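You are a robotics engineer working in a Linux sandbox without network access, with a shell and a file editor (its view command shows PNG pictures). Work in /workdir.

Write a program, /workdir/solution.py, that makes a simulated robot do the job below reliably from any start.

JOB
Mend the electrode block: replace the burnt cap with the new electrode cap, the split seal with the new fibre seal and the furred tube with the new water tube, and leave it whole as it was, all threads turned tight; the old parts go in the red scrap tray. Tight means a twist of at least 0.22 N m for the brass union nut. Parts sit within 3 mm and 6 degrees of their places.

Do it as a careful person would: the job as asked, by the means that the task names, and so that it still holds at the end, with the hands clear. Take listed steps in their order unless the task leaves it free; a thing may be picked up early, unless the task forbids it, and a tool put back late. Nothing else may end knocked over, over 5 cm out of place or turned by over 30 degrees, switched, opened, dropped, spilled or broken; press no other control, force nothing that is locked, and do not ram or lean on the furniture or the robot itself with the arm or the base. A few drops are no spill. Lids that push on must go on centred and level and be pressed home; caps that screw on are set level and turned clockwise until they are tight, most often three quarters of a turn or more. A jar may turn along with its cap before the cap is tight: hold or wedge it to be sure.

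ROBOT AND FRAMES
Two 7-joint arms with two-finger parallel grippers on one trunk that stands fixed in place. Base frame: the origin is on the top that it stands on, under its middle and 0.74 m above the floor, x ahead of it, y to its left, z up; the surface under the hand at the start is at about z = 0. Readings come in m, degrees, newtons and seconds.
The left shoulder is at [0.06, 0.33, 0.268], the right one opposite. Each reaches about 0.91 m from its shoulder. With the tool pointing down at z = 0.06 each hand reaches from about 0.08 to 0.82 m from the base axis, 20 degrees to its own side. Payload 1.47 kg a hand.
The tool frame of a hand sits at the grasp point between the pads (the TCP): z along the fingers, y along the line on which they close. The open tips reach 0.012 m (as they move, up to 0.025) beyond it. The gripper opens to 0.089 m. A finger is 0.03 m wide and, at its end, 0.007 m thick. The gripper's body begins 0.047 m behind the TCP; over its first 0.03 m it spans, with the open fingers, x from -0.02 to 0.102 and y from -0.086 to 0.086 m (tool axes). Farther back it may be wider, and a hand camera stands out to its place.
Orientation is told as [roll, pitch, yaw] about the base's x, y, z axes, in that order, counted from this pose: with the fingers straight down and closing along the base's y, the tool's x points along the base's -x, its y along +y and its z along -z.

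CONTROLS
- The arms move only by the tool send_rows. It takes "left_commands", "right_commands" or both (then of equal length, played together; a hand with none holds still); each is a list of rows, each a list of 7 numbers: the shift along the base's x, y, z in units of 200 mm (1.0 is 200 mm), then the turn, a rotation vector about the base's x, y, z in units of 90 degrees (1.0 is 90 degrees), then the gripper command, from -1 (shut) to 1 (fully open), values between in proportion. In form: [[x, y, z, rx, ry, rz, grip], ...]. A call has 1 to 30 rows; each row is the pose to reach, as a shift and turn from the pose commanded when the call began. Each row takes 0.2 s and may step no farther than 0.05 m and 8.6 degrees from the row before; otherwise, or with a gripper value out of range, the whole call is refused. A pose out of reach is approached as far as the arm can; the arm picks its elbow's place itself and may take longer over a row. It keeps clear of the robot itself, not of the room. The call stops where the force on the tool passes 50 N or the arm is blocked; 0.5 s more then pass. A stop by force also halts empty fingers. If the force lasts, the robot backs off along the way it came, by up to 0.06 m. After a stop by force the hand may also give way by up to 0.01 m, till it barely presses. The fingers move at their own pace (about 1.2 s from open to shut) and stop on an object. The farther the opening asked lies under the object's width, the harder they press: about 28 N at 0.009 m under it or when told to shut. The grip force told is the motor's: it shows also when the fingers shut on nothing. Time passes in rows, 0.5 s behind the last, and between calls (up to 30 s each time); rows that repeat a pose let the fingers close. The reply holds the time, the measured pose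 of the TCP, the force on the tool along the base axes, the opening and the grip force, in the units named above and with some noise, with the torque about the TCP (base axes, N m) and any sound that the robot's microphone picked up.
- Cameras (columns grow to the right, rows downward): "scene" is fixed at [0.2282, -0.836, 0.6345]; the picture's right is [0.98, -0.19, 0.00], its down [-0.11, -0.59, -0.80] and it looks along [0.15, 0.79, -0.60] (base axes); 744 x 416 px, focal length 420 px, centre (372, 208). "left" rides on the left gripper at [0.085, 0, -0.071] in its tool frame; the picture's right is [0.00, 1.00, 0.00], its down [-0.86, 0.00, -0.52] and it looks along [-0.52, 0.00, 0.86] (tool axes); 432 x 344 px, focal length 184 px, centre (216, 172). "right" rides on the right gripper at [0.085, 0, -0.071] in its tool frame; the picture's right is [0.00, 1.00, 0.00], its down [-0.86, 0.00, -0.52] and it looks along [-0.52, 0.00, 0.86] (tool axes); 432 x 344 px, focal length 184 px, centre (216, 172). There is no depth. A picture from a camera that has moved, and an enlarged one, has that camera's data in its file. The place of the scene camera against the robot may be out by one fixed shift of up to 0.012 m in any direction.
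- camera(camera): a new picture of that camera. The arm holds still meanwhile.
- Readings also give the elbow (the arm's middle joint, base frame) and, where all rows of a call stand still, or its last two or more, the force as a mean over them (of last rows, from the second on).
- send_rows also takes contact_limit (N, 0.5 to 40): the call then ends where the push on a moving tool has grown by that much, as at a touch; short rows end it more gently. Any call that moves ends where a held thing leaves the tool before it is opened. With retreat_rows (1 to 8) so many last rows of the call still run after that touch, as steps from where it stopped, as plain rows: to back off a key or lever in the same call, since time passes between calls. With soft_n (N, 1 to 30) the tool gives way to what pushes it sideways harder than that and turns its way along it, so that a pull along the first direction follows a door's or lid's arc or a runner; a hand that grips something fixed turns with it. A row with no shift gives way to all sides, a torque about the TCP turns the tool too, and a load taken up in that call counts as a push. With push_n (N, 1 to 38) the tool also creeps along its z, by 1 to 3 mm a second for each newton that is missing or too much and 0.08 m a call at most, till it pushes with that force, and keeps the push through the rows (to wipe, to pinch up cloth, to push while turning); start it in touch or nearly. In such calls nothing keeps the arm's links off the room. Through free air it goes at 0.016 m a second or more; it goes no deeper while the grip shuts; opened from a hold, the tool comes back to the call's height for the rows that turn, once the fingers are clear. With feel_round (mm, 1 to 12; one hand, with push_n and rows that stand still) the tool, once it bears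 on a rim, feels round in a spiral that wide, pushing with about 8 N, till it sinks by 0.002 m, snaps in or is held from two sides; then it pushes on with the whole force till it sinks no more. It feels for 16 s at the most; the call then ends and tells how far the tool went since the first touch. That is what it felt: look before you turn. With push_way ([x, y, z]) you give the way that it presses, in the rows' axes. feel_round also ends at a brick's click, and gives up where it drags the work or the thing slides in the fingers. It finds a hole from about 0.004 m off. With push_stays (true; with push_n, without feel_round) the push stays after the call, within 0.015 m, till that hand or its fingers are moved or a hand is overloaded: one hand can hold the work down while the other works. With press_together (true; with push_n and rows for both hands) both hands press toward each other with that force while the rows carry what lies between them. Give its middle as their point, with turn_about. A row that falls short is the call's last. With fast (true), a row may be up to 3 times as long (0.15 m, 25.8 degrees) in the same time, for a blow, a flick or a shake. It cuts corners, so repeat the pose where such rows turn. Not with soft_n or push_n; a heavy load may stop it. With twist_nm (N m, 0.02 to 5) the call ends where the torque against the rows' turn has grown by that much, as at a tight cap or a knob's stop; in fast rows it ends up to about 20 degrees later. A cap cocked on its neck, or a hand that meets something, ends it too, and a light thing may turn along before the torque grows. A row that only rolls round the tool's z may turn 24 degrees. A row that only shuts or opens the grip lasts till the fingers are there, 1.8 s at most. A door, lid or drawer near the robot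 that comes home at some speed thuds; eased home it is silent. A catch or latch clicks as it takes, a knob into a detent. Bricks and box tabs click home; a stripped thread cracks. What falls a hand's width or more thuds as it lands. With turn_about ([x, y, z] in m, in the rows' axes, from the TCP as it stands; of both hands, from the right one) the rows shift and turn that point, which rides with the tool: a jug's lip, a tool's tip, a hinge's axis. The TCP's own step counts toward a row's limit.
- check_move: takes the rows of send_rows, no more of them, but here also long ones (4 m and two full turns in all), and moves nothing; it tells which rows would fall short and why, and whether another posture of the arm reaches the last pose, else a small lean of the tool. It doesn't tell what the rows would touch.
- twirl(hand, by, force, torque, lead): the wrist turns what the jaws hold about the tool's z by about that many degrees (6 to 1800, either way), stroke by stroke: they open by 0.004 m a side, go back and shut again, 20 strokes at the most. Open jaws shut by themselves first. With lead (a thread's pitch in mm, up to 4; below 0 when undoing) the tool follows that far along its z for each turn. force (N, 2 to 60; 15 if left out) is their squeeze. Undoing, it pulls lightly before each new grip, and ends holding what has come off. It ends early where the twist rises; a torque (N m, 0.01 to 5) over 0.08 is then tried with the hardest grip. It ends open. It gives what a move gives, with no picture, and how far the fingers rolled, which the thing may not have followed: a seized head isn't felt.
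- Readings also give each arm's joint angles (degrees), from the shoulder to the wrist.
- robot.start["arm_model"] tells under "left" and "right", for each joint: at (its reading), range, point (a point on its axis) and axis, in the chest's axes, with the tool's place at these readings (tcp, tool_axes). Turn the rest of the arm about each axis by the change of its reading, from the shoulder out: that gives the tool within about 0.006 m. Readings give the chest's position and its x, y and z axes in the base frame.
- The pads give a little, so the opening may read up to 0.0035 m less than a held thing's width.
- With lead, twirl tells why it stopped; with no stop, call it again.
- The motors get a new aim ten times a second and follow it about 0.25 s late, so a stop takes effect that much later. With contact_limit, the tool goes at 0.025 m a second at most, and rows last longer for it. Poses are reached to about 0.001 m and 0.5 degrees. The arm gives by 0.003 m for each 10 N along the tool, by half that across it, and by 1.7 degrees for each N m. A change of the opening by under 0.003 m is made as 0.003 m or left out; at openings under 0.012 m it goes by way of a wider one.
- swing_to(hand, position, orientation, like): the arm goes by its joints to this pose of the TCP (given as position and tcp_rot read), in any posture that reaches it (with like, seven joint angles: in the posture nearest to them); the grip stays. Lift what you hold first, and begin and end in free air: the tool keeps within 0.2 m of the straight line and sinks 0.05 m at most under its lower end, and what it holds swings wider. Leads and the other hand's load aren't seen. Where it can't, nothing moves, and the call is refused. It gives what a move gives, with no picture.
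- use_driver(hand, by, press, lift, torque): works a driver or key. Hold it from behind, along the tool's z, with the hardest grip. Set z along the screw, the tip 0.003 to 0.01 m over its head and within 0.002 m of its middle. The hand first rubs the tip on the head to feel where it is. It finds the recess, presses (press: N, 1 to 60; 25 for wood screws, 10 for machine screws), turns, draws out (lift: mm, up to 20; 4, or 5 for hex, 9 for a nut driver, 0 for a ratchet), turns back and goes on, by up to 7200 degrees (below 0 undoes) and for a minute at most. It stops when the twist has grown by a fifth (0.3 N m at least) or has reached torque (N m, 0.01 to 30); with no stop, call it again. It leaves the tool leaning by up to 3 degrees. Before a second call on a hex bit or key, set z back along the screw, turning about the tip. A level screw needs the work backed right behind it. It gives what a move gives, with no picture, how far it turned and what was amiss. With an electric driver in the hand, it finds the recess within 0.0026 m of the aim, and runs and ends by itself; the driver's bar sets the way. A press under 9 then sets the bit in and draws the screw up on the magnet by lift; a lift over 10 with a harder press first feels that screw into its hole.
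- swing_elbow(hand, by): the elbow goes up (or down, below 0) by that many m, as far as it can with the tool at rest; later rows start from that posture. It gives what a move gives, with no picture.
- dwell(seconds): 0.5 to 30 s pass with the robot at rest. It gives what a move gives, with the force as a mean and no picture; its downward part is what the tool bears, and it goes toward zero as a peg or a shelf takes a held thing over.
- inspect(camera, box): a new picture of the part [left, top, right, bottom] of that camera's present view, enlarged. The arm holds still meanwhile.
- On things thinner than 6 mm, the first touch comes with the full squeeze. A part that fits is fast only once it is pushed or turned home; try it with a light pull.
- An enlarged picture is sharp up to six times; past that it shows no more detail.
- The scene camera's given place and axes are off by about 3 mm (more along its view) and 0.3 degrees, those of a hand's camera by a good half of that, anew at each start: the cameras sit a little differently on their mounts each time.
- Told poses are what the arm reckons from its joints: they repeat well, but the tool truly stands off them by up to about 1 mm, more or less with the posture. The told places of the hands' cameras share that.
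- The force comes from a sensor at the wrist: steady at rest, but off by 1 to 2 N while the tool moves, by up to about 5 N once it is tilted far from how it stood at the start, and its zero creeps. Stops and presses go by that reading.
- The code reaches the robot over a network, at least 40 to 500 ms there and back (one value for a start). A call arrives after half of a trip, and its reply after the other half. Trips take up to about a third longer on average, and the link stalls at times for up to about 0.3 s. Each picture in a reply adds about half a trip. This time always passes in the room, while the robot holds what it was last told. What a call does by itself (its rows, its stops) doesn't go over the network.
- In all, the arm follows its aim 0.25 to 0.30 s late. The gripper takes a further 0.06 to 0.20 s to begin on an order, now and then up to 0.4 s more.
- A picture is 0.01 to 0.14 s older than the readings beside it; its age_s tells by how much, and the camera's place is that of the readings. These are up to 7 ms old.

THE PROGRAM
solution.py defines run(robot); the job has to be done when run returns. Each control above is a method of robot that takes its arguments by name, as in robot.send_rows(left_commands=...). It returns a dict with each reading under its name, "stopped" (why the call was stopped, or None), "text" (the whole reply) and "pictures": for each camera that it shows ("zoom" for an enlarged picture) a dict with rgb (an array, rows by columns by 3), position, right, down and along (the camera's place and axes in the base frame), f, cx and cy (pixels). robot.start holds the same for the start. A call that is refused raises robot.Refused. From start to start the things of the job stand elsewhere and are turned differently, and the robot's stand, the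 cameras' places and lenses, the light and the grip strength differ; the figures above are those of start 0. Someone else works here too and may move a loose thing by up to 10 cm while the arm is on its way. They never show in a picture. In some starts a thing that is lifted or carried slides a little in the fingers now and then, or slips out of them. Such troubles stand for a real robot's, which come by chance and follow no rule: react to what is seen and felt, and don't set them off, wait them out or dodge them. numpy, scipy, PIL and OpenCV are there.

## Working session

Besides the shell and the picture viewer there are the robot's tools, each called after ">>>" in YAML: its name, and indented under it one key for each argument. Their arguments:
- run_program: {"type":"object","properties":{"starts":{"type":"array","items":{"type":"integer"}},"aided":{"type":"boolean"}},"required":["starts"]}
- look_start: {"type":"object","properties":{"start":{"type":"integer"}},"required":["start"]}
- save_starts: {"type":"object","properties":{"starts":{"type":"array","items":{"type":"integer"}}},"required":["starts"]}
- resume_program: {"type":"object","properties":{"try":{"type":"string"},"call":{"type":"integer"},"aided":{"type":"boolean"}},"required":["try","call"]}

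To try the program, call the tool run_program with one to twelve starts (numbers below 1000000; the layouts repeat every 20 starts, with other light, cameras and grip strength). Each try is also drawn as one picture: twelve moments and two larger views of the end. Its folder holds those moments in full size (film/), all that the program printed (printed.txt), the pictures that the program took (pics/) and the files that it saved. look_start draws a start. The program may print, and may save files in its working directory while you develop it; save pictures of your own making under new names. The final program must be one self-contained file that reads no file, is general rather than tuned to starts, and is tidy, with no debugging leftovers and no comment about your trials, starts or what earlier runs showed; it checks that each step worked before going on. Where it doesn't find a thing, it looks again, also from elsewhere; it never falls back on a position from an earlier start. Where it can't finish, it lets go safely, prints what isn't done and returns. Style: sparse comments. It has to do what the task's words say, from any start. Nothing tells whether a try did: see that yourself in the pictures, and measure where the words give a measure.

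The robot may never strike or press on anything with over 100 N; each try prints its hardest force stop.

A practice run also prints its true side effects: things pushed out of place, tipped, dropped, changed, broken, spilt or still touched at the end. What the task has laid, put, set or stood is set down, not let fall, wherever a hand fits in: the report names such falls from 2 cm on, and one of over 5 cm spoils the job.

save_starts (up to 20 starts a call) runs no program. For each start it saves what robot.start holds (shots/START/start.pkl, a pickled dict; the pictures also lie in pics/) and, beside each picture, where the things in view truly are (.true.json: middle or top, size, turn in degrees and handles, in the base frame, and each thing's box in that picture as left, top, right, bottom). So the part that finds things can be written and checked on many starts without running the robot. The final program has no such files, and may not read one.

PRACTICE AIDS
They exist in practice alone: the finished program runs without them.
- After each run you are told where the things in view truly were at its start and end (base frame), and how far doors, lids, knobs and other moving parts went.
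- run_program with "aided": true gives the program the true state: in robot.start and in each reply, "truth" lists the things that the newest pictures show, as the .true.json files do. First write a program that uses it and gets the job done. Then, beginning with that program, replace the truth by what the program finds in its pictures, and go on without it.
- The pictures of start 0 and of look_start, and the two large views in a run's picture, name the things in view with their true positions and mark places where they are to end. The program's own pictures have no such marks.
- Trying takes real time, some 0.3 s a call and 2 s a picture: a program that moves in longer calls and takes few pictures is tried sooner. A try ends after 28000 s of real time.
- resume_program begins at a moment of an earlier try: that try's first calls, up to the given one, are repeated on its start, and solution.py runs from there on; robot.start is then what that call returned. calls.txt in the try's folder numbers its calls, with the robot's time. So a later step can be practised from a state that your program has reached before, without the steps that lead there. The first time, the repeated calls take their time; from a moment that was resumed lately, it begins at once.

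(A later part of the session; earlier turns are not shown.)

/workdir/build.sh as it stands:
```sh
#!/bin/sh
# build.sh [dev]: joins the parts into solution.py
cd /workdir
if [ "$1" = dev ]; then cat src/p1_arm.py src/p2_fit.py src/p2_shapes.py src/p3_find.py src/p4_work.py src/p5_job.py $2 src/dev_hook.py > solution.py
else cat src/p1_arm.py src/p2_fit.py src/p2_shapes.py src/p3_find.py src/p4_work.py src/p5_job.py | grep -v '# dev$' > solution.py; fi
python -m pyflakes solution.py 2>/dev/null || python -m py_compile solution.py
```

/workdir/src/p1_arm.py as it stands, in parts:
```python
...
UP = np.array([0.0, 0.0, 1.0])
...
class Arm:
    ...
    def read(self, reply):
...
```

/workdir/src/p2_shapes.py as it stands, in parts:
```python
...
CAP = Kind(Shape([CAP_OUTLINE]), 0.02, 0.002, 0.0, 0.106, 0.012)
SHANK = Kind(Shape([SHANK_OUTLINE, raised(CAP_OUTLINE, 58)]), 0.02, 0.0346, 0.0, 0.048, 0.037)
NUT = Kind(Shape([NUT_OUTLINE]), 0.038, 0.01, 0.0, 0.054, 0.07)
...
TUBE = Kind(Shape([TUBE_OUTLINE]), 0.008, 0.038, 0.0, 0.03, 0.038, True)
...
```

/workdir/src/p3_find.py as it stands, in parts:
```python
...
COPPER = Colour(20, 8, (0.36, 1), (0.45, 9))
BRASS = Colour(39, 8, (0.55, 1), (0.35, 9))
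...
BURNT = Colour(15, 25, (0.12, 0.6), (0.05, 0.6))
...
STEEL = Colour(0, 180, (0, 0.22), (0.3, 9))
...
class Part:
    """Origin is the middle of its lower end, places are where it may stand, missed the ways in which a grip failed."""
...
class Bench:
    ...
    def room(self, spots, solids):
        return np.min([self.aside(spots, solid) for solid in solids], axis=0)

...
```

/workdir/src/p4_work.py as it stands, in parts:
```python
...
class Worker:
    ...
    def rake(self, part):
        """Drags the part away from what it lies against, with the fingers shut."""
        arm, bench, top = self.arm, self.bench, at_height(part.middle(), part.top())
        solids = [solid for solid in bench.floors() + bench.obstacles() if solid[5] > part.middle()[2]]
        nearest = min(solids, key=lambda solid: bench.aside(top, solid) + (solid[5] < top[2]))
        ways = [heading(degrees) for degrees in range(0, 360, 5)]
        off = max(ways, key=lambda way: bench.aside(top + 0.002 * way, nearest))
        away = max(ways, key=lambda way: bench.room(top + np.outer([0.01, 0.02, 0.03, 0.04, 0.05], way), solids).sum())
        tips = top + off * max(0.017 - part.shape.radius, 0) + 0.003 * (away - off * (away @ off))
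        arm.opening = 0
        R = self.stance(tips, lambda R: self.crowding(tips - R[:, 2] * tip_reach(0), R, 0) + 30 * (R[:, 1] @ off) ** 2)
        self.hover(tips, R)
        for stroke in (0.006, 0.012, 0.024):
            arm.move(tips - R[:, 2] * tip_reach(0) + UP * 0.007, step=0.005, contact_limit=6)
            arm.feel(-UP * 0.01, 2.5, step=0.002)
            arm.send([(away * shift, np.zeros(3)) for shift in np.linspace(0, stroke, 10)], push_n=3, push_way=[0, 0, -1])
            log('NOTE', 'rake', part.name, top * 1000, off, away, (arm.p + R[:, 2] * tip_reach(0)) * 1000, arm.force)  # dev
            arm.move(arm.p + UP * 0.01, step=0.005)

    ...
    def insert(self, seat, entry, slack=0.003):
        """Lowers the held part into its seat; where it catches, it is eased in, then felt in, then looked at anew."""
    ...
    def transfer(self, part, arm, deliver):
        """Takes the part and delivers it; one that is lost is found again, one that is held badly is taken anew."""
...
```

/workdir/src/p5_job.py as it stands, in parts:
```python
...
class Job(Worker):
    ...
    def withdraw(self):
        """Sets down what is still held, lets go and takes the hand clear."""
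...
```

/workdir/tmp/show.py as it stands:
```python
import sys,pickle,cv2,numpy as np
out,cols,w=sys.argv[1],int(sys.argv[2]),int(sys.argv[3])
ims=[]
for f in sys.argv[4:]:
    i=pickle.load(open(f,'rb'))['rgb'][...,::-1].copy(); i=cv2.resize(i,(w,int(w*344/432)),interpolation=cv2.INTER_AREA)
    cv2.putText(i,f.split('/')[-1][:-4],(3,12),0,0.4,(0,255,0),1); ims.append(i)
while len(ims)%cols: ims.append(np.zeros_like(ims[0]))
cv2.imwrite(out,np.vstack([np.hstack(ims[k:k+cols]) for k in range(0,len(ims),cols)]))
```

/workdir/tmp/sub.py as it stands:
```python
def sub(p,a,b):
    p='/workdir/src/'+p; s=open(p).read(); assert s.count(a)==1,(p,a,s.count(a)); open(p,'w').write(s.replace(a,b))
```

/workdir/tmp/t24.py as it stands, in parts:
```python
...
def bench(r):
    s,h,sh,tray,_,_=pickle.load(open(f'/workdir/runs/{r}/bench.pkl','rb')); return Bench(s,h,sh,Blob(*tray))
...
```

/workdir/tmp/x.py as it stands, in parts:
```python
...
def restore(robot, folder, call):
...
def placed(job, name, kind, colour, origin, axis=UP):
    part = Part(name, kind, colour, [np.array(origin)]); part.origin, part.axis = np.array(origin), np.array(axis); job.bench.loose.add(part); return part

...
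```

```bash
cd /workdir && for s in 1 8; do grep 'let_go' runs/053_start$s/moves.txt | tail -4 | cut -c1-150; grep 'SLIP' runs/053_start$s/log.txt | tail -1; grep 'locate' runs/053_start$s/log.txt | head -3 | cut -c1-100; grep -m1 -n 'catch' <(tac runs/053_start$s/moves.txt) | cut -c1-100; done; grep 'locate\|calibrate' runs/053_start6/log.txt | head -3; python tmp/t23.py 2>&1 | tail -22
```

```text
344 618.1 l send<jaws<let_go<insert (1, ([0., 0., 0.])) {} -> [398.   83.2  94.1] [-0.2 -0.3 44.2] F [-0.7 -0.3  0. ] w 0.0499 0.0 j [  40    3   -4  
403 744.0 l send<jaws<let_go<set_aside (1, ([0., 0., 0.])) {} -> [282.7  11.9  34.3] [0.2 0.  4.8] F [-0.9  0.   0.7] w 0.0496 0.0 j [  67    7  -12  
418 766.8 l send<jaws<let_go<insert (1, ([0., 0., 0.])) {} -> [372.2 288.4  65.8] [ 0.2  0.  52.5] F [-0.5 -0.1  0.6] w 0.0325 0.0 j [  43  -14  -38  
459 831.6 r send<jaws<let_go<scrap (1, ([0., 0., 0.])) {} -> [ 340.9 -249.    67.9] [  0.1  -0.2 -28.7] F [-0.5  0.1  0.3] w 0.0195 0.0 j [  37  -17  
[854s c472 p96] SLIP tube [376.84 300.76 151.07] 0.0 22.5
[50s c26 p10] locate [399.22 155.28 106.06] off [ 0.13 -0.09  0.06] q 0.72
[116s c65 p23] locate [501.42 -73.79  10.08] off [ 0.31 -0.67 -0.05] q 0.7
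[160s c92 p31] locate [399.66 155.15  -0.18] off [-0.1   0.14 -0.18] q 0.56
48:474 855.6 l send<jaws<catch<attempt (1, ([0., 0., 0.])) {} -> [376.7 300.8 215.7] [-0.1 -0.3 57.1
353 638.7 l send<jaws<let_go<insert (1, ([0., 0., 0.])) {} -> [399.3  84.6  94.1] [-0.2 -0.2 44.3] F [ 0.1  0.5 -0.3] w 0.0501 0.0 j [ 33   3   3 138 
409 758.1 l send<jaws<let_go<set_aside (1, ([0., 0., 0.])) {} -> [281.9  11.6  34.8] [0.  0.2 5.1] F [ 0.1  0.4 -0.3] w 0.0497 0.2 j [  68    7  -12  
422 778.5 l send<jaws<let_go<insert (1, ([0., 0., 0.])) {} -> [518.6 330.3  66.1] [ 0.2 -0.7 60.3] F [ 0.3  0.3 -0.3] w 0.0324 0.0 j [  35   16  -35  
441 811.7 r send<jaws<let_go<scrap (1, ([0., 0., 0.])) {} -> [ 210.6 -167.7   66.9] [ -0.8   0.5 -12.9] F [-0.2 -0.1 -0.3] w 0.02 0.1 j [  61  -35  -2
[837s c455 p88] SLIP tube [399.95  16.82 152.87] 0.0 22.9
[47s c25 p10] locate [400.04 153.96 105.99] off [-0.19 -0.17 -0.01] q 0.78
[81s c45 p14] locate [327.07 -65.23   0.07] off [ 0.24 -0.23  0.07] q 0.79
[125s c73 p22] locate [400.   155.82   0.43] off [-0.58 -0.28  0.43] q 0.38
426:457 838.2 l send<jaws<catch<attempt (1, ([0., 0., 0.])) {} -> [400.6  16.9 216.4] [ 0.2  0.2 26.
[43s c24 p9] calibrate right [349.64 205.8   -0.02] [ 0.19 -1.01 -2.1 ] [ 0.04 -0.01  0.04] 0.73
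[47s c26 p10] locate [349.72 205.71 106.03] off [ 0.08 -0.09  0.03] q 0.78
[75s c43 p14] locate [369.95  33.2   45.7 ] off [ 0.21 -0.41  0.03] q 0.8
[-68.532   0.      0.   ] [-0.003  0.008  0.023] 0.3905611038208008
[-13.2   0.    0. ] [-0.009  0.002 -0.007]
0 cap w -120 [0. 0. 0.] | seal w  -20 [0. 0. 0.] | old w  -90 [0. 0. 0.] | tube w -115 [0. 0. 0.]
1 cap w -100 [0. 0. 0.] | seal w  -30 [0. 0. 0.] | old w  -85 [0. 0. 0.] | tube w -105 [0. 0. 0.]
2 cap w   -0 [0. 0. 3.] | seal w    0 [0. 0. 0.] | old w  -85 [0. 0. 0.] | tube w -105 [0. 0. 0.]
3 cap w -125 [0. 0. 0.] | seal w   15 [0. 0. 0.] | old w  -85 [0. 0. 0.] | tube w -105 [0. 0. 0.]
4 cap w -120 [0. 0. 0.] | seal w   10 [0. 0. 0.] | old w  -85 [0. 0. 0.] | tube w -110 [0. 0. 0.]
5 cap w -120 [0. 0. 0.] | seal w   -5 [0. 0. 0.] | old w  -85 [0. 0. 0.] | tube w -105 [0. 0. 0.]
6 cap w    0 [0. 0. 2.] | seal w  -45 [0. 0. 0.] | old w  -75 [0. 0. 0.] | tube w  -95 [0. 0. 0.]
7 cap w  -85 [0. 0. 0.] | seal w  -10 [0. 0. 0.] | old w  -95 [0. 0. 0.] | tube w -120 [0. 0. 0.]
8 cap w    0 [0. 0. 5.] | seal w  -20 [0. 0. 0.] | old w  -85 [0. 0. 0.] | tube w -105 [0. 0. 0.]
9 cap w -130 [0. 0. 0.] | seal w   15 [0. 0. 0.] | old w  -85 [0. 0. 0.] | tube w -105 [0. 0. 0.]
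10 cap w -120 [0. 0. 0.] | seal w  -50 [0. 0. 0.] | old w  -85 [0. 0. 0.] | tube w -105 [0. 0. 0.]
11 cap w  -60 [0. 0. 0.] | seal w    5 [0. 0. 0.] | old w  -85 [0. 0. 0.] | tube w -110 [0. 0. 0.]
12 cap w    0 [0. 0. 4.] | seal w    5 [0. 0. 0.] | old w  -80 [0. 0. 0.] | tube w -105 [0. 0. 0.]
13 cap w -135 [0. 0. 0.] | seal w   10 [0. 0. 0.] | old w  -95 [0. 0. 0.] | tube w -120 [0. 0. 0.]
14 cap w -120 [0. 0. 0.] | seal w   24 [0. 0. 0.] | old w  -85 [0. 0. 0.] | tube w -105 [0. 0. 0.]
15 cap w -120 [0. 0. 0.] | seal w -110 [0. 0. 0.] | old w -110 [0. 0. 0.] | tube w -120 [0. 0. 0.]
16 cap w -160 [0. 0. 0.] | seal w   15 [0. 0. 0.] | old w -110 [0. 0. 0.] | tube w -120 [0. 0. 0.]
17 cap w -135 [0. 0. 0.] | seal w  -15 [0. 0. 0.] | old w  -80 [0. 0. 0.] | tube w -100 [0. 0. 0.]
18 cap w -120 [0. 0. 0.] | seal w   30 [0. 0. 0.] | old w  -90 [0. 0. 0.] | tube w -110 [0. 0. 0.]
19 cap w    0 [0. 0. 3.] | seal w   -5 [0. 0. 0.] | old w  -90 [0. 0. 0.] | tube w -110 [0. 0. 0.]
```

```bash
cd /workdir && cat > tmp/e11.py <<'E'

def run(robot):
    t = robot.start['clock']
    if t < 110:
        job = restore(robot, '053_start6', 37); job.arm = job.right; job.bench.sockets += np.array([.3497, .2057, 0]) - job.bench.sockets[0]
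        part = Part('burnt cap', CAP, BURNT, [], worn=True); part.origin = np.array([.365, .020, .17])
        job.transfer(part, job.right, job.scrap)
    else:
        one = t > 850
        job = restore(robot, *(('053_start1', 474) if one else ('053_start8', 457))); job.arm = job.left if one else job.right
        job.bench.sockets += np.array([.3995, .1552, 0]) - job.bench.sockets[0]; job.bench.open = 2
        job.arm = job.left
        placed(job, 'nut', NUT, BRASS, [.282, .012, 0]); placed(job, 'shank', SHANK, COPPER, [.372, .2884, .006] if one else [.5186, .3303, .006])
        part = Part('tube', TUBE, STEEL, []); part.origin = np.array([.3768, .3008, .151] if one else [.400, .0168, .153])
        job.transfer(part, job.left, lambda: job.insert(job.bench.sockets[2] + UP * TUBE.seat, TUBE.entry, .004))
    job.withdraw()
E
cat tmp/rs.py tmp/e11.py > tmp/x.py && ./build.sh dev tmp/x.py
```

```text
(no output)
```

>>> resume_program:
  try: "053_start6"
  call: 37
  aided: true

```text
start 6: the program crashed; ended at 419 s after 178 calls; force stops 0; side effects: block burnt was dropped, not set down; picture: runs/054_start6/film.png
truly, at the start (base frame, m): electrode shank middle [0.35, 0.205, 0.081], turned -90.0 degrees; fibre seal middle [0.26, 0.5, 0.028], turned -95.0 degrees; electrode shank middle [0.35, 0.135, 0.081], turned -90.0 degrees; water tube middle [0.377, 0.43, 0.032], turned -95.0 degrees; electrode shank middle [0.35, 0.065, 0.081], turned -90.0 degrees; electrode shank middle [0.35, -0.005, 0.081], turned -90.0 degrees; brass union nut middle [0.35, 0.205, 0.065], turned -90.0 degrees; electrode cap middle [0.101, 0.175, 0.011], turned -65.0 degrees; brass union nut middle [0.35, 0.135, 0.065], turned -90.0 degrees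; electrode cap middle [0.35, 0.135, 0.117], turned -90.0 degrees; brass union nut middle [0.35, 0.065, 0.065], turned -90.0 degrees; electrode cap middle [0.35, 0.065, 0.117], turned -90.0 degrees; brass union nut middle [0.35, -0.005, 0.065], turned -90.0 degrees; electrode cap middle [0.35, -0.005, 0.117], turned -90.0 degrees; burnt cap middle [0.35, 0.205, 0.117], turned -90.0 degrees; scrap tray top [0.243, -0.22, 0.004], turned -77.0 degrees
truly, at the end (base frame, m): electrode shank middle [0.35, 0.205, 0.081], turned -90.0 degrees; electrode shank middle [0.35, 0.135, 0.081], turned -90.0 degrees; water tube middle [0.377, 0.43, 0.032], turned -95.0 degrees; electrode shank middle [0.35, 0.065, 0.081], turned -90.0 degrees; electrode shank middle [0.35, -0.005, 0.081], turned -90.0 degrees; brass union nut middle [0.35, 0.205, 0.065], turned -90.0 degrees; brass union nut middle [0.35, 0.135, 0.065], turned -90.0 degrees; electrode cap middle [0.35, 0.135, 0.117], turned -90.0 degrees; brass union nut middle [0.35, 0.065, 0.065], turned -90.0 degrees; electrode cap middle [0.35, 0.065, 0.117], turned -90.0 degrees; brass union nut middle [0.35, -0.005, 0.065], turned -90.0 degrees; electrode cap middle [0.35, -0.005, 0.117], turned -90.0 degrees; burnt cap middle [0.407, 0.02, 0.01], turned -154.0 degrees; scrap tray top [0.243, -0.22, 0.004], turned -77.0 degrees; service card middle [0.619, -0.1, 0.076], turned -90.0 degrees; grey parts board middle [0.465, -0.21, 0.013], turned -90.0 degrees
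0.9  0.3]
Trying again: the burnt cap lay too close to a wall.
[328s c131 p23] NOTE rake burnt cap [406.02  22.56  19.87] [ 0.26 -0.97  0.  ] [ 0.87 -0.5   0.  ] [415.5  13.1  20. ] [ 0.1 -0.3  3. ]
[334s c135 p23] NOTE rake burnt cap [406.02  22.56  19.87] [ 0.26 -0.97  0.  ] [ 0.87 -0.5   0.  ] [420.3  10.8  19.5] [-0.3  1.4  3.3]
[340s c139 p23] NOTE rake burnt cap [406.02  22.56  19.87] [ 0.26 -0.97  0.  ] [ 0.87 -0.5   0.  ] [430.7   3.8  16.5] [-0.5  1.   0.5]
Trying again: the burnt cap lay too close to a wall.
[366s c150 p26] NOTE rake burnt cap [406.34  21.77  20.64] [ 0.26 -0.97  0.  ] [ 0.91 -0.42  0.  ] [415.4  12.2  28.6] [-0.5  1.   0.3]
[372s c154 p26] NOTE rake burnt cap [406.34  21.77  20.64] [ 0.26 -0.97  0.  ] [ 0.91 -0.42  0.  ] [421.5   9.8  20.1] [-0.4  1.   0.6]
[379s c158 p26] NOTE rake burnt cap [406.34  21.77  20.64] [ 0.26 -0.97  0.  ] [ 0.91 -0.42  0.  ] [432.8   4.9  17.3] [-0.2  1.1  0.5]
Trying again: the burnt cap lay too close to a wall.
[405s c169 p29] NOTE rake burnt cap [406.15  22.07  20.23] [ 0.26 -0.97  0.  ] [ 0.87 -0.5   0.  ] [415.9  12.8  28.6] [-0.1  1.1  0.2]
[411s c173 p29] NOTE rake burnt cap [406.15  22.07  20.23] [ 0.26 -0.97  0.  ] [ 0.87 -0.5   0.  ] [420.   10.4  19.4] [-0.3  1.9  2.8]
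[418s c177 p29] NOTE rake burnt cap [406.15  22.07  20.23] [ 0.26 -0.97  0.  ] [ 0.87 -0.5   0.  ] [432.    3.8  16.5] [-0.2  1.1  0.4]
Traceback (most recent call last):
  File "solution.py", line 1624, in run
    _run(Spy(robot))
    ~~~~^^^^^^^^^^^^
  File "solution.py", line 1572, in run
    job.transfer(part, job.right, job.scrap)
    ~~~~~~~~~~~~^^^^^^^^^^^^^^^^^^^^^^^^^^^^
  File "solution.py", line 1304, in transfer
    self.persist(attempt, 10)
    ~~~~~~~~~~~~^^^^^^^^^^^^^
  File "solution.py", line 1271, in persist
    return step()
  File "solution.py", line 1295, in attempt
    self.fetch(part, arm)
    ~~~~~~~~~~^^^^^^^^^^^
  File "solution.py", line 1132, in fetch
    self.grip(part, self.find(part, arm))
    ~~~~~~~~~^^^^^^^^^^^^^^^^^^^^^^^^^^^^
  File "solution.py", line 1382, in grip
    super().grip(part, R)
    ~~~~~~~~~~~~^^^^^^^^^
  File "solution.py", line 1165, in grip
    raise Trouble(f"the {part.name} lay too close to a wall")
<run_path>.Trouble: the burnt cap lay too close to a wall
```

>>> resume_program:
  try: "053_start1"
  call: 474
  aided: true

```text
start 1: the program ran to its end; ended at 980 s after 61 calls; force stops 0; side effects: none; picture: runs/055_start1/film.png
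truly, at the start (base frame, m): electrode shank middle [0.4, 0.155, 0.081], turned -90.0 degrees; fibre seal middle [0.225, 0.451, 0.028], turned -104.0 degrees; electrode shank middle [0.4, 0.085, 0.081], turned -90.0 degrees; water tube middle [0.328, 0.362, 0.032], turned -104.0 degrees; electrode shank middle [0.4, 0.015, 0.081], turned -90.0 degrees; electrode shank middle [0.4, -0.055, 0.081], turned -90.0 degrees; brass union nut middle [0.4, 0.155, 0.065], turned -90.0 degrees; electrode cap middle [0.508, -0.042, 0.011], turned 115.0 degrees; brass union nut middle [0.4, 0.085, 0.065], turned -90.0 degrees; electrode cap middle [0.4, 0.085, 0.117], turned -90.0 degrees; brass union nut middle [0.4, 0.015, 0.065], turned -90.0 degrees; electrode cap middle [0.4, 0.015, 0.117], turned -90.0 degrees; brass union nut middle [0.4, -0.055, 0.065], turned -90.0 degrees; electrode cap middle [0.4, -0.055, 0.117], turned -90.0 degrees; burnt cap middle [0.4, 0.155, 0.117], turned -90.0 degrees; scrap tray top [0.367, -0.247, 0.004], turned -109.0 degrees
truly, at the end (base frame, m): electrode shank middle [0.4, 0.155, 0.081], turned -90.0 degrees; fibre seal middle [0.4, 0.085, 0.064], turned 130.0 degrees; electrode shank middle [0.4, 0.084, 0.081], turned -102.0 degrees; water tube middle [0.4, 0.015, 0.056], turned 80.0 degrees; fibre seal middle [0.399, 0.015, 0.064], turned -90.0 degrees; electrode shank middle [0.372, 0.289, 0.04], turned -74.0 degrees; electrode shank middle [0.4, -0.055, 0.081], turned -90.0 degrees; brass union nut middle [0.4, 0.155, 0.065], turned -90.0 degrees; electrode cap middle [0.4, 0.155, 0.117], turned 88.0 degrees; brass union nut middle [0.4, 0.085, 0.065], turned -110.0 degrees; electrode cap middle [0.4, 0.084, 0.117], turned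 -102.0 degrees; brass union nut middle [0.284, 0.012, 0.011], turned 108.0 degrees; electrode cap middle [0.372, 0.289, 0.075], turned -74.0 degrees; brass union nut middle [0.4, -0.055, 0.065], turned -90.0 degrees; electrode cap middle [0.4, -0.055, 0.117], turned -90.0 degrees; burnt cap middle [0.395, -0.228, 0.014], turned 109.0 degrees
Trying again: the fingers met something at the tube.
```

>>> resume_program:
  try: "053_start8"
  call: 457
  aided: true

```text
start 8: the program ran to its end; ended at 913 s after 41 calls; force stops 0; side effects: none; picture: runs/056_start8/film.png
truly, at the start (base frame, m): electrode shank middle [0.4, 0.155, 0.081], turned -90.0 degrees; fibre seal middle [0.329, 0.439, 0.028], turned -86.0 degrees; electrode shank middle [0.4, 0.085, 0.081], turned -90.0 degrees; water tube middle [0.455, 0.387, 0.032], turned -86.0 degrees; electrode shank middle [0.4, 0.015, 0.081], turned -90.0 degrees; electrode shank middle [0.4, -0.055, 0.081], turned -90.0 degrees; brass union nut middle [0.4, 0.155, 0.065], turned -90.0 degrees; electrode cap middle [0.17, 0.376, 0.011], turned -38.0 degrees; brass union nut middle [0.4, 0.085, 0.065], turned -90.0 degrees; electrode cap middle [0.4, 0.085, 0.117], turned -90.0 degrees; brass union nut middle [0.4, 0.015, 0.065], turned -90.0 degrees; electrode cap middle [0.4, 0.015, 0.117], turned -90.0 degrees; brass union nut middle [0.4, -0.055, 0.065], turned -90.0 degrees; electrode cap middle [0.4, -0.055, 0.117], turned -90.0 degrees; burnt cap middle [0.4, 0.155, 0.117], turned -90.0 degrees; scrap tray top [0.233, -0.185, 0.004], turned -94.0 degrees
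truly, at the end (base frame, m): electrode shank middle [0.4, 0.155, 0.081], turned -90.0 degrees; fibre seal middle [0.4, 0.085, 0.064], turned 136.0 degrees; electrode shank middle [0.4, 0.085, 0.081], turned -98.0 degrees; water tube middle [0.4, 0.015, 0.056], turned 98.0 degrees; fibre seal middle [0.399, 0.016, 0.064], turned -90.0 degrees; electrode shank middle [0.519, 0.33, 0.04], turned -68.0 degrees; electrode shank middle [0.4, -0.055, 0.081], turned -90.0 degrees; brass union nut middle [0.4, 0.155, 0.065], turned -90.0 degrees; electrode cap middle [0.4, 0.155, 0.118], turned 148.0 degrees; brass union nut middle [0.4, 0.085, 0.065], turned 130.0 degrees; electrode cap middle [0.4, 0.085, 0.117], turned -98.0 degrees; brass union nut middle [0.281, 0.011, 0.011], turned 108.0 degrees; electrode cap middle [0.519, 0.33, 0.075], turned -68.0 degrees; brass union nut middle [0.4, -0.055, 0.065], turned -90.0 degrees; electrode cap middle [0.4, -0.055, 0.117], turned -90.0 degrees; burnt cap middle [0.251, -0.152, 0.015], turned -157.0 degrees
```

```bash
cd /workdir && grep -v hyp runs/054_start6/log.txt | cut -c1-200 | head -44; python tmp/show.py tmp/a.png 4 380 $(ls runs/054_start6/0*confirm.pkl | head -8)
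```

```text
[68s c4 p1] recognise burnt cap [365.  20.  56.] (array([369.63,  33.67,  45.75]), array([ 0.02, -0.03,  1.  ]), np.float64(0.9044212612406961))
[76s c6 p2] locate [369.9   33.26  45.73] off [ 0.27 -0.41 -0.02] q 0.74
[76s c6 p2]    colour burnt cap 0.89
[86s c10 p2] NOTE rake burnt cap [369.9   33.26  67.73] [ 0.57 -0.82  0.  ] [ 1.   -0.09  0.  ] [382.7  29.   68.9] [-0.5  0.6  3.9]
[92s c14 p2] NOTE rake burnt cap [369.9   33.26  67.73] [ 0.57 -0.82  0.  ] [ 1.   -0.09  0.  ] [388.   29.2  68.2] [-0.2  0.8  3.5]
[99s c18 p2] NOTE rake burnt cap [369.9   33.26  67.73] [ 0.57 -0.82  0.  ] [ 1.   -0.09  0.  ] [399.4  26.7  64.6] [-0.1  0.3  0.1]
[105s c23 p4] recognise burnt cap [369.9   33.26  56.  ] (array([404.78,  24.52,   7.11]), array([-0.03, -0.27,  0.96]), np.float64(0.7606299965722221))
[110s c25 p5] locate [408.03  22.54   7.13] off [ 3.26 -1.98  0.02] q 0.43
[110s c25 p5]    colour burnt cap 0.66
[116s c30 p7] recognise burnt cap [407.64  19.59  10.  ] (array([411.81,  14.28,   9.97]), array([-0.56,  0.82, -0.11]), np.float64(0.8126294415645274))
[125s c32 p8] locate [411.62  14.2   10.04] off [-0.19 -0.08  0.07] q 0.68
[125s c32 p8]    colour burnt cap 0.82
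[135s c36 p8] NOTE rake burnt cap [405.6   23.33  19.98] [ 0.26 -0.97  0.  ] [ 0.87 -0.5   0.  ] [415.3  13.8  30.7] [-0.1  0.5  0.5]
[141s c40 p8] NOTE rake burnt cap [405.6   23.33  19.98] [ 0.26 -0.97  0.  ] [ 0.87 -0.5   0.  ] [420.2  11.   19.1] [-0.4  0.9  2.8]
[148s c44 p8] NOTE rake burnt cap [405.6   23.33  19.98] [ 0.26 -0.97  0.  ] [ 0.87 -0.5   0.  ] [430.5   4.8  15.8] [-0.4  0.6  0.2]
[154s c49 p10] recognise burnt cap [405.6   23.33  10.  ] (array([412.53,  14.31,   9.82]), array([-0.54,  0.84, -0.12]), np.float64(0.7954112237327882))
[164s c51 p11] locate [412.06  14.59   9.9 ] off [-0.48  0.28  0.08] q 0.69
[164s c51 p11]    colour burnt cap 0.84
[174s c55 p11] NOTE rake burnt cap [406.2   23.81  19.83] [ 0.34 -0.94  0.  ] [ 0.87 -0.5   0.  ] [416.1  14.6  30.7] [-0.2  0.5  0.2]
[180s c59 p11] NOTE rake burnt cap [406.2   23.81  19.83] [ 0.34 -0.94  0.  ] [ 0.87 -0.5   0.  ] [421.1  12.6  19.4] [-0.3  0.7  2.9]
[187s c63 p11] NOTE rake burnt cap [406.2   23.81  19.83] [ 0.34 -0.94  0.  ] [ 0.87 -0.5   0.  ] [431.4   5.7  16.3] [-0.2  0.5  0.1]
[193s c68 p13] recognise burnt cap [406.2   23.81  10.  ] (array([411.3 ,  13.37,  10.01]), array([-0.52,  0.85, -0.11]), np.float64(0.7874733810642374))
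[202s c70 p14] locate [411.45  13.46  10.09] off [0.15 0.09 0.08] q 0.71
[202s c70 p14]    colour burnt cap 0.86
[212s c74 p14] NOTE rake burnt cap [405.8   22.81  20.03] [ 0.26 -0.97  0.  ] [ 0.87 -0.5   0.  ] [414.2  14.2  30.4] [-0.4  0.3  0.4]
[219s c78 p14] NOTE rake burnt cap [405.8   22.81  20.03] [ 0.26 -0.97  0.  ] [ 0.87 -0.5   0.  ] [420.3  10.9  19.2] [-0.5  0.8  2.7]
[225s c82 p14] NOTE rake burnt cap [405.8   22.81  20.03] [ 0.26 -0.97  0.  ] [ 0.87 -0.5   0.  ] [430.9   5.3  16.5] [0.1 0.8 0.7]
[232s c87 p16] recognise burnt cap [405.8   22.81  10.  ] (array([411.41,  13.17,  10.22]), array([-0.5 ,  0.86, -0.12]), np.float64(0.7722306601380214))
[241s c89 p17] locate [411.54  13.3   10.3 ] off [0.13 0.13 0.08] q 0.69
[241s c89 p17]    colour burnt cap 0.85
[251s c93 p17] NOTE rake burnt cap [405.95  22.69  20.23] [ 0.26 -0.97  0.  ] [ 0.87 -0.5   0.  ] [414.7  13.7  30.1] [-0.2  0.7  0.5]
[257s c97 p17] NOTE rake burnt cap [405.95  22.69  20.23] [ 0.26 -0.97  0.  ] [ 0.87 -0.5   0.  ] [420.3  10.6  19.1] [-0.6  0.9  1.9]
[264s c101 p17] NOTE rake burnt cap [405.95  22.69  20.23] [ 0.26 -0.97  0.  ] [ 0.87 -0.5   0.  ] [430.2   4.1  16.2] [-0.2  1.   0.4]
[270s c106 p19] recognise burnt cap [405.95  22.69  10.  ] (array([411.5 ,  13.03,  10.  ]), array([-0.5 ,  0.86, -0.11]), np.float64(0.8040260143088931))
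[280s c108 p20] locate [411.31  13.05  10.13] off [-0.19  0.01  0.12] q 0.71
[280s c108 p20]    colour burnt cap 0.85
[289s c112 p20] NOTE rake burnt cap [405.78  22.48  20.07] [ 0.26 -0.97  0.  ] [ 0.87 -0.5   0.  ] [415.1  12.9  29.9] [-0.2  0.8  0.4]
[296s c116 p20] NOTE rake burnt cap [405.78  22.48  20.07] [ 0.26 -0.97  0.  ] [ 0.87 -0.5   0.  ] [419.9  10.2  19.6] [-0.3  1.7  1.1]
[302s c120 p20] NOTE rake burnt cap [405.78  22.48  20.07] [ 0.26 -0.97  0.  ] [ 0.87 -0.5   0.  ] [431.    2.9  16.6] [-0.3  0.9  0.3]
[308s c125 p22] recognise burnt cap [405.78  22.48  10.  ] (array([411.65,  12.77,   9.88]), array([-0.49,  0.86, -0.12]), np.float64(0.7824233107920382))
[318s c127 p23] locate [411.44  13.08   9.94] off [-0.21  0.3   0.06] q 0.67
[318s c127 p23]    colour burnt cap 0.88
[328s c131 p23] NOTE rake burnt cap [406.02  22.56  19.87] [ 0.26 -0.97  0.  ] [ 0.87 -0.5   0.  ] [415.5  13.1  20. ] [ 0.1 -0.3  3. ]
[334s c135 p23] NOTE rake burnt cap [406.02  22.56  19.87] [ 0.26 -0.97  0.  ] [ 0.87 -0.5   0.  ] [420.3  10.8  19.5] [-0.3  1.4  3.3]
```

View /workdir/tmp/a.png

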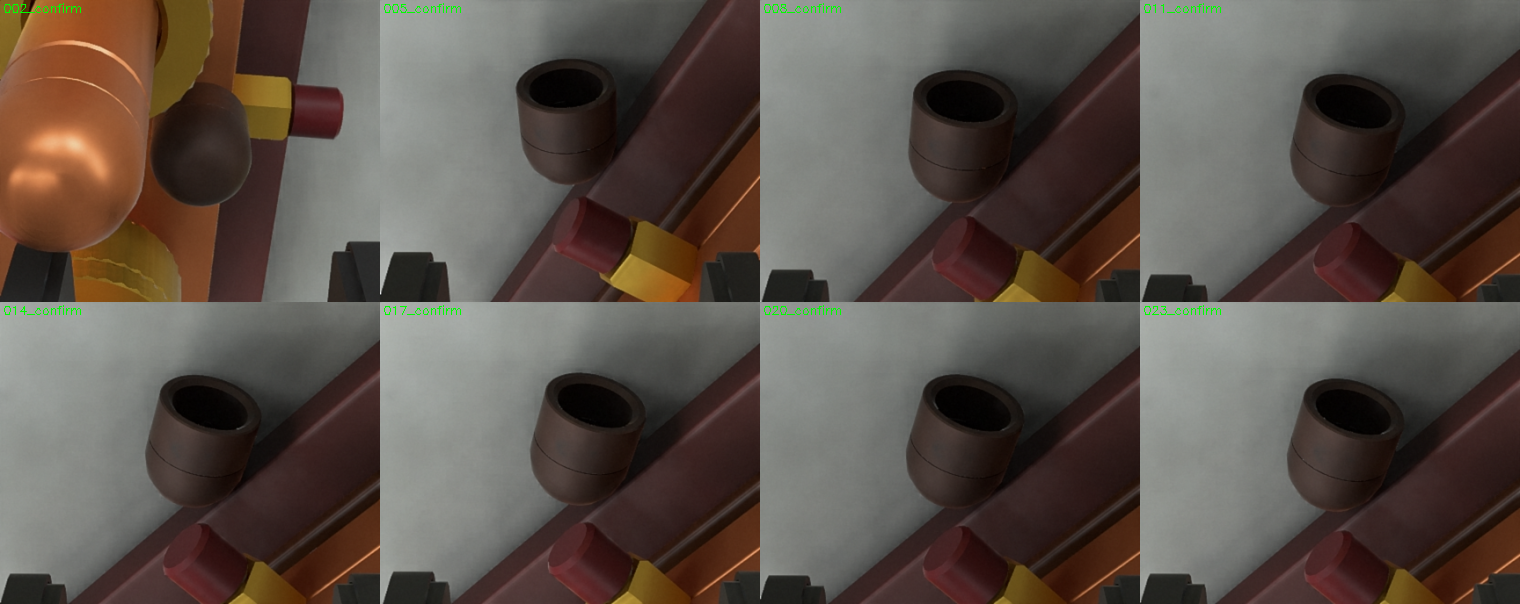

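```bash
cd /workdir && python - <<'E'
exec(open('/workdir/tmp/sub.py').read())
sub('p4_work.py', '''        away = max(ways, key=lambda way: bench.room(top + np.outer([0.01, 0.02, 0.03, 0.04, 0.05], way), solids).sum())
''', '''        away = max(ways, key=lambda way: bench.room(top + np.outer([0.01, 0.02, 0.03, 0.04, 0.05], way), solids).sum()
                   - 0.12 * abs(way @ part.axis))
''')
sub('p4_work.py', '"""Drags the part away from what it lies against, with the fingers shut."""', '"""Rolls or drags the part away from what it lies against, with the fingers shut."""')
E
cat tmp/rs.py tmp/e11.py > tmp/x.py && ./build.sh dev tmp/x.py
```

```text
(no output)
```

>>> resume_program:
  try: "053_start6"
  call: 37
  aided: true

```text
start 6: the program ran to its end; ended at 159 s after 48 calls; force stops 0; side effects: none; picture: runs/057_start6/film.png
truly, at the start (base frame, m): electrode shank middle [0.35, 0.205, 0.081], turned -90.0 degrees; fibre seal middle [0.26, 0.5, 0.028], turned -95.0 degrees; electrode shank middle [0.35, 0.135, 0.081], turned -90.0 degrees; water tube middle [0.377, 0.43, 0.032], turned -95.0 degrees; electrode shank middle [0.35, 0.065, 0.081], turned -90.0 degrees; electrode shank middle [0.35, -0.005, 0.081], turned -90.0 degrees; brass union nut middle [0.35, 0.205, 0.065], turned -90.0 degrees; electrode cap middle [0.101, 0.175, 0.011], turned -65.0 degrees; brass union nut middle [0.35, 0.135, 0.065], turned -90.0 degrees; electrode cap middle [0.35, 0.135, 0.117], turned -90.0 degrees; brass union nut middle [0.35, 0.065, 0.065], turned -90.0 degrees; electrode cap middle [0.35, 0.065, 0.117], turned -90.0 degrees; brass union nut middle [0.35, -0.005, 0.065], turned -90.0 degrees; electrode cap middle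 [0.35, -0.005, 0.117], turned -90.0 degrees; burnt cap middle [0.35, 0.205, 0.117], turned -90.0 degrees; scrap tray top [0.243, -0.22, 0.004], turned -77.0 degrees
truly, at the end (base frame, m): fibre seal middle [0.26, 0.5, 0.028], turned -95.0 degrees; electrode shank middle [0.35, 0.135, 0.081], turned -90.0 degrees; water tube middle [0.377, 0.43, 0.032], turned -95.0 degrees; electrode shank middle [0.35, 0.065, 0.081], turned -90.0 degrees; electrode shank middle [0.35, -0.005, 0.081], turned -90.0 degrees; brass union nut middle [0.35, 0.135, 0.065], turned -90.0 degrees; electrode cap middle [0.35, 0.135, 0.117], turned -90.0 degrees; brass union nut middle [0.35, 0.065, 0.065], turned -90.0 degrees; electrode cap middle [0.35, 0.065, 0.117], turned -90.0 degrees; brass union nut middle [0.35, -0.005, 0.065], turned -90.0 degrees; electrode cap middle [0.35, -0.005, 0.117], turned -92.0 degrees; burnt cap middle [0.252, -0.181, 0.014], turned 174.0 degrees; scrap tray top [0.243, -0.22, 0.004], turned -77.0 degrees; grey parts board middle [0.349, 0.463, 0.013], turned -95.0 degrees
[85s c10 p2] NOTE rake burnt cap [369.72  33.49  67.95] [ 0.57 -0.82  0.  ] [ 1.   -0.09  0.  ] [380.8  28.8  68.8] [-0.6  0.8  1.9]
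[91s c14 p2] NOTE rake burnt cap [369.72  33.49  67.95] [ 0.57 -0.82  0.  ] [ 1.   -0.09  0.  ] [387.6  29.4  68.2] [-1.   1.2  3.9]
[98s c18 p2] NOTE rake burnt cap [369.72  33.49  67.95] [ 0.57 -0.82  0.  ] [ 1.   -0.09  0.  ] [400.   27.5  62.8] [0.1 0.4 0.3]
Trying again: the burnt cap lay too close to a wall.
```

```bash
cd /workdir
./build.sh dev
```

```text
(no output)
```

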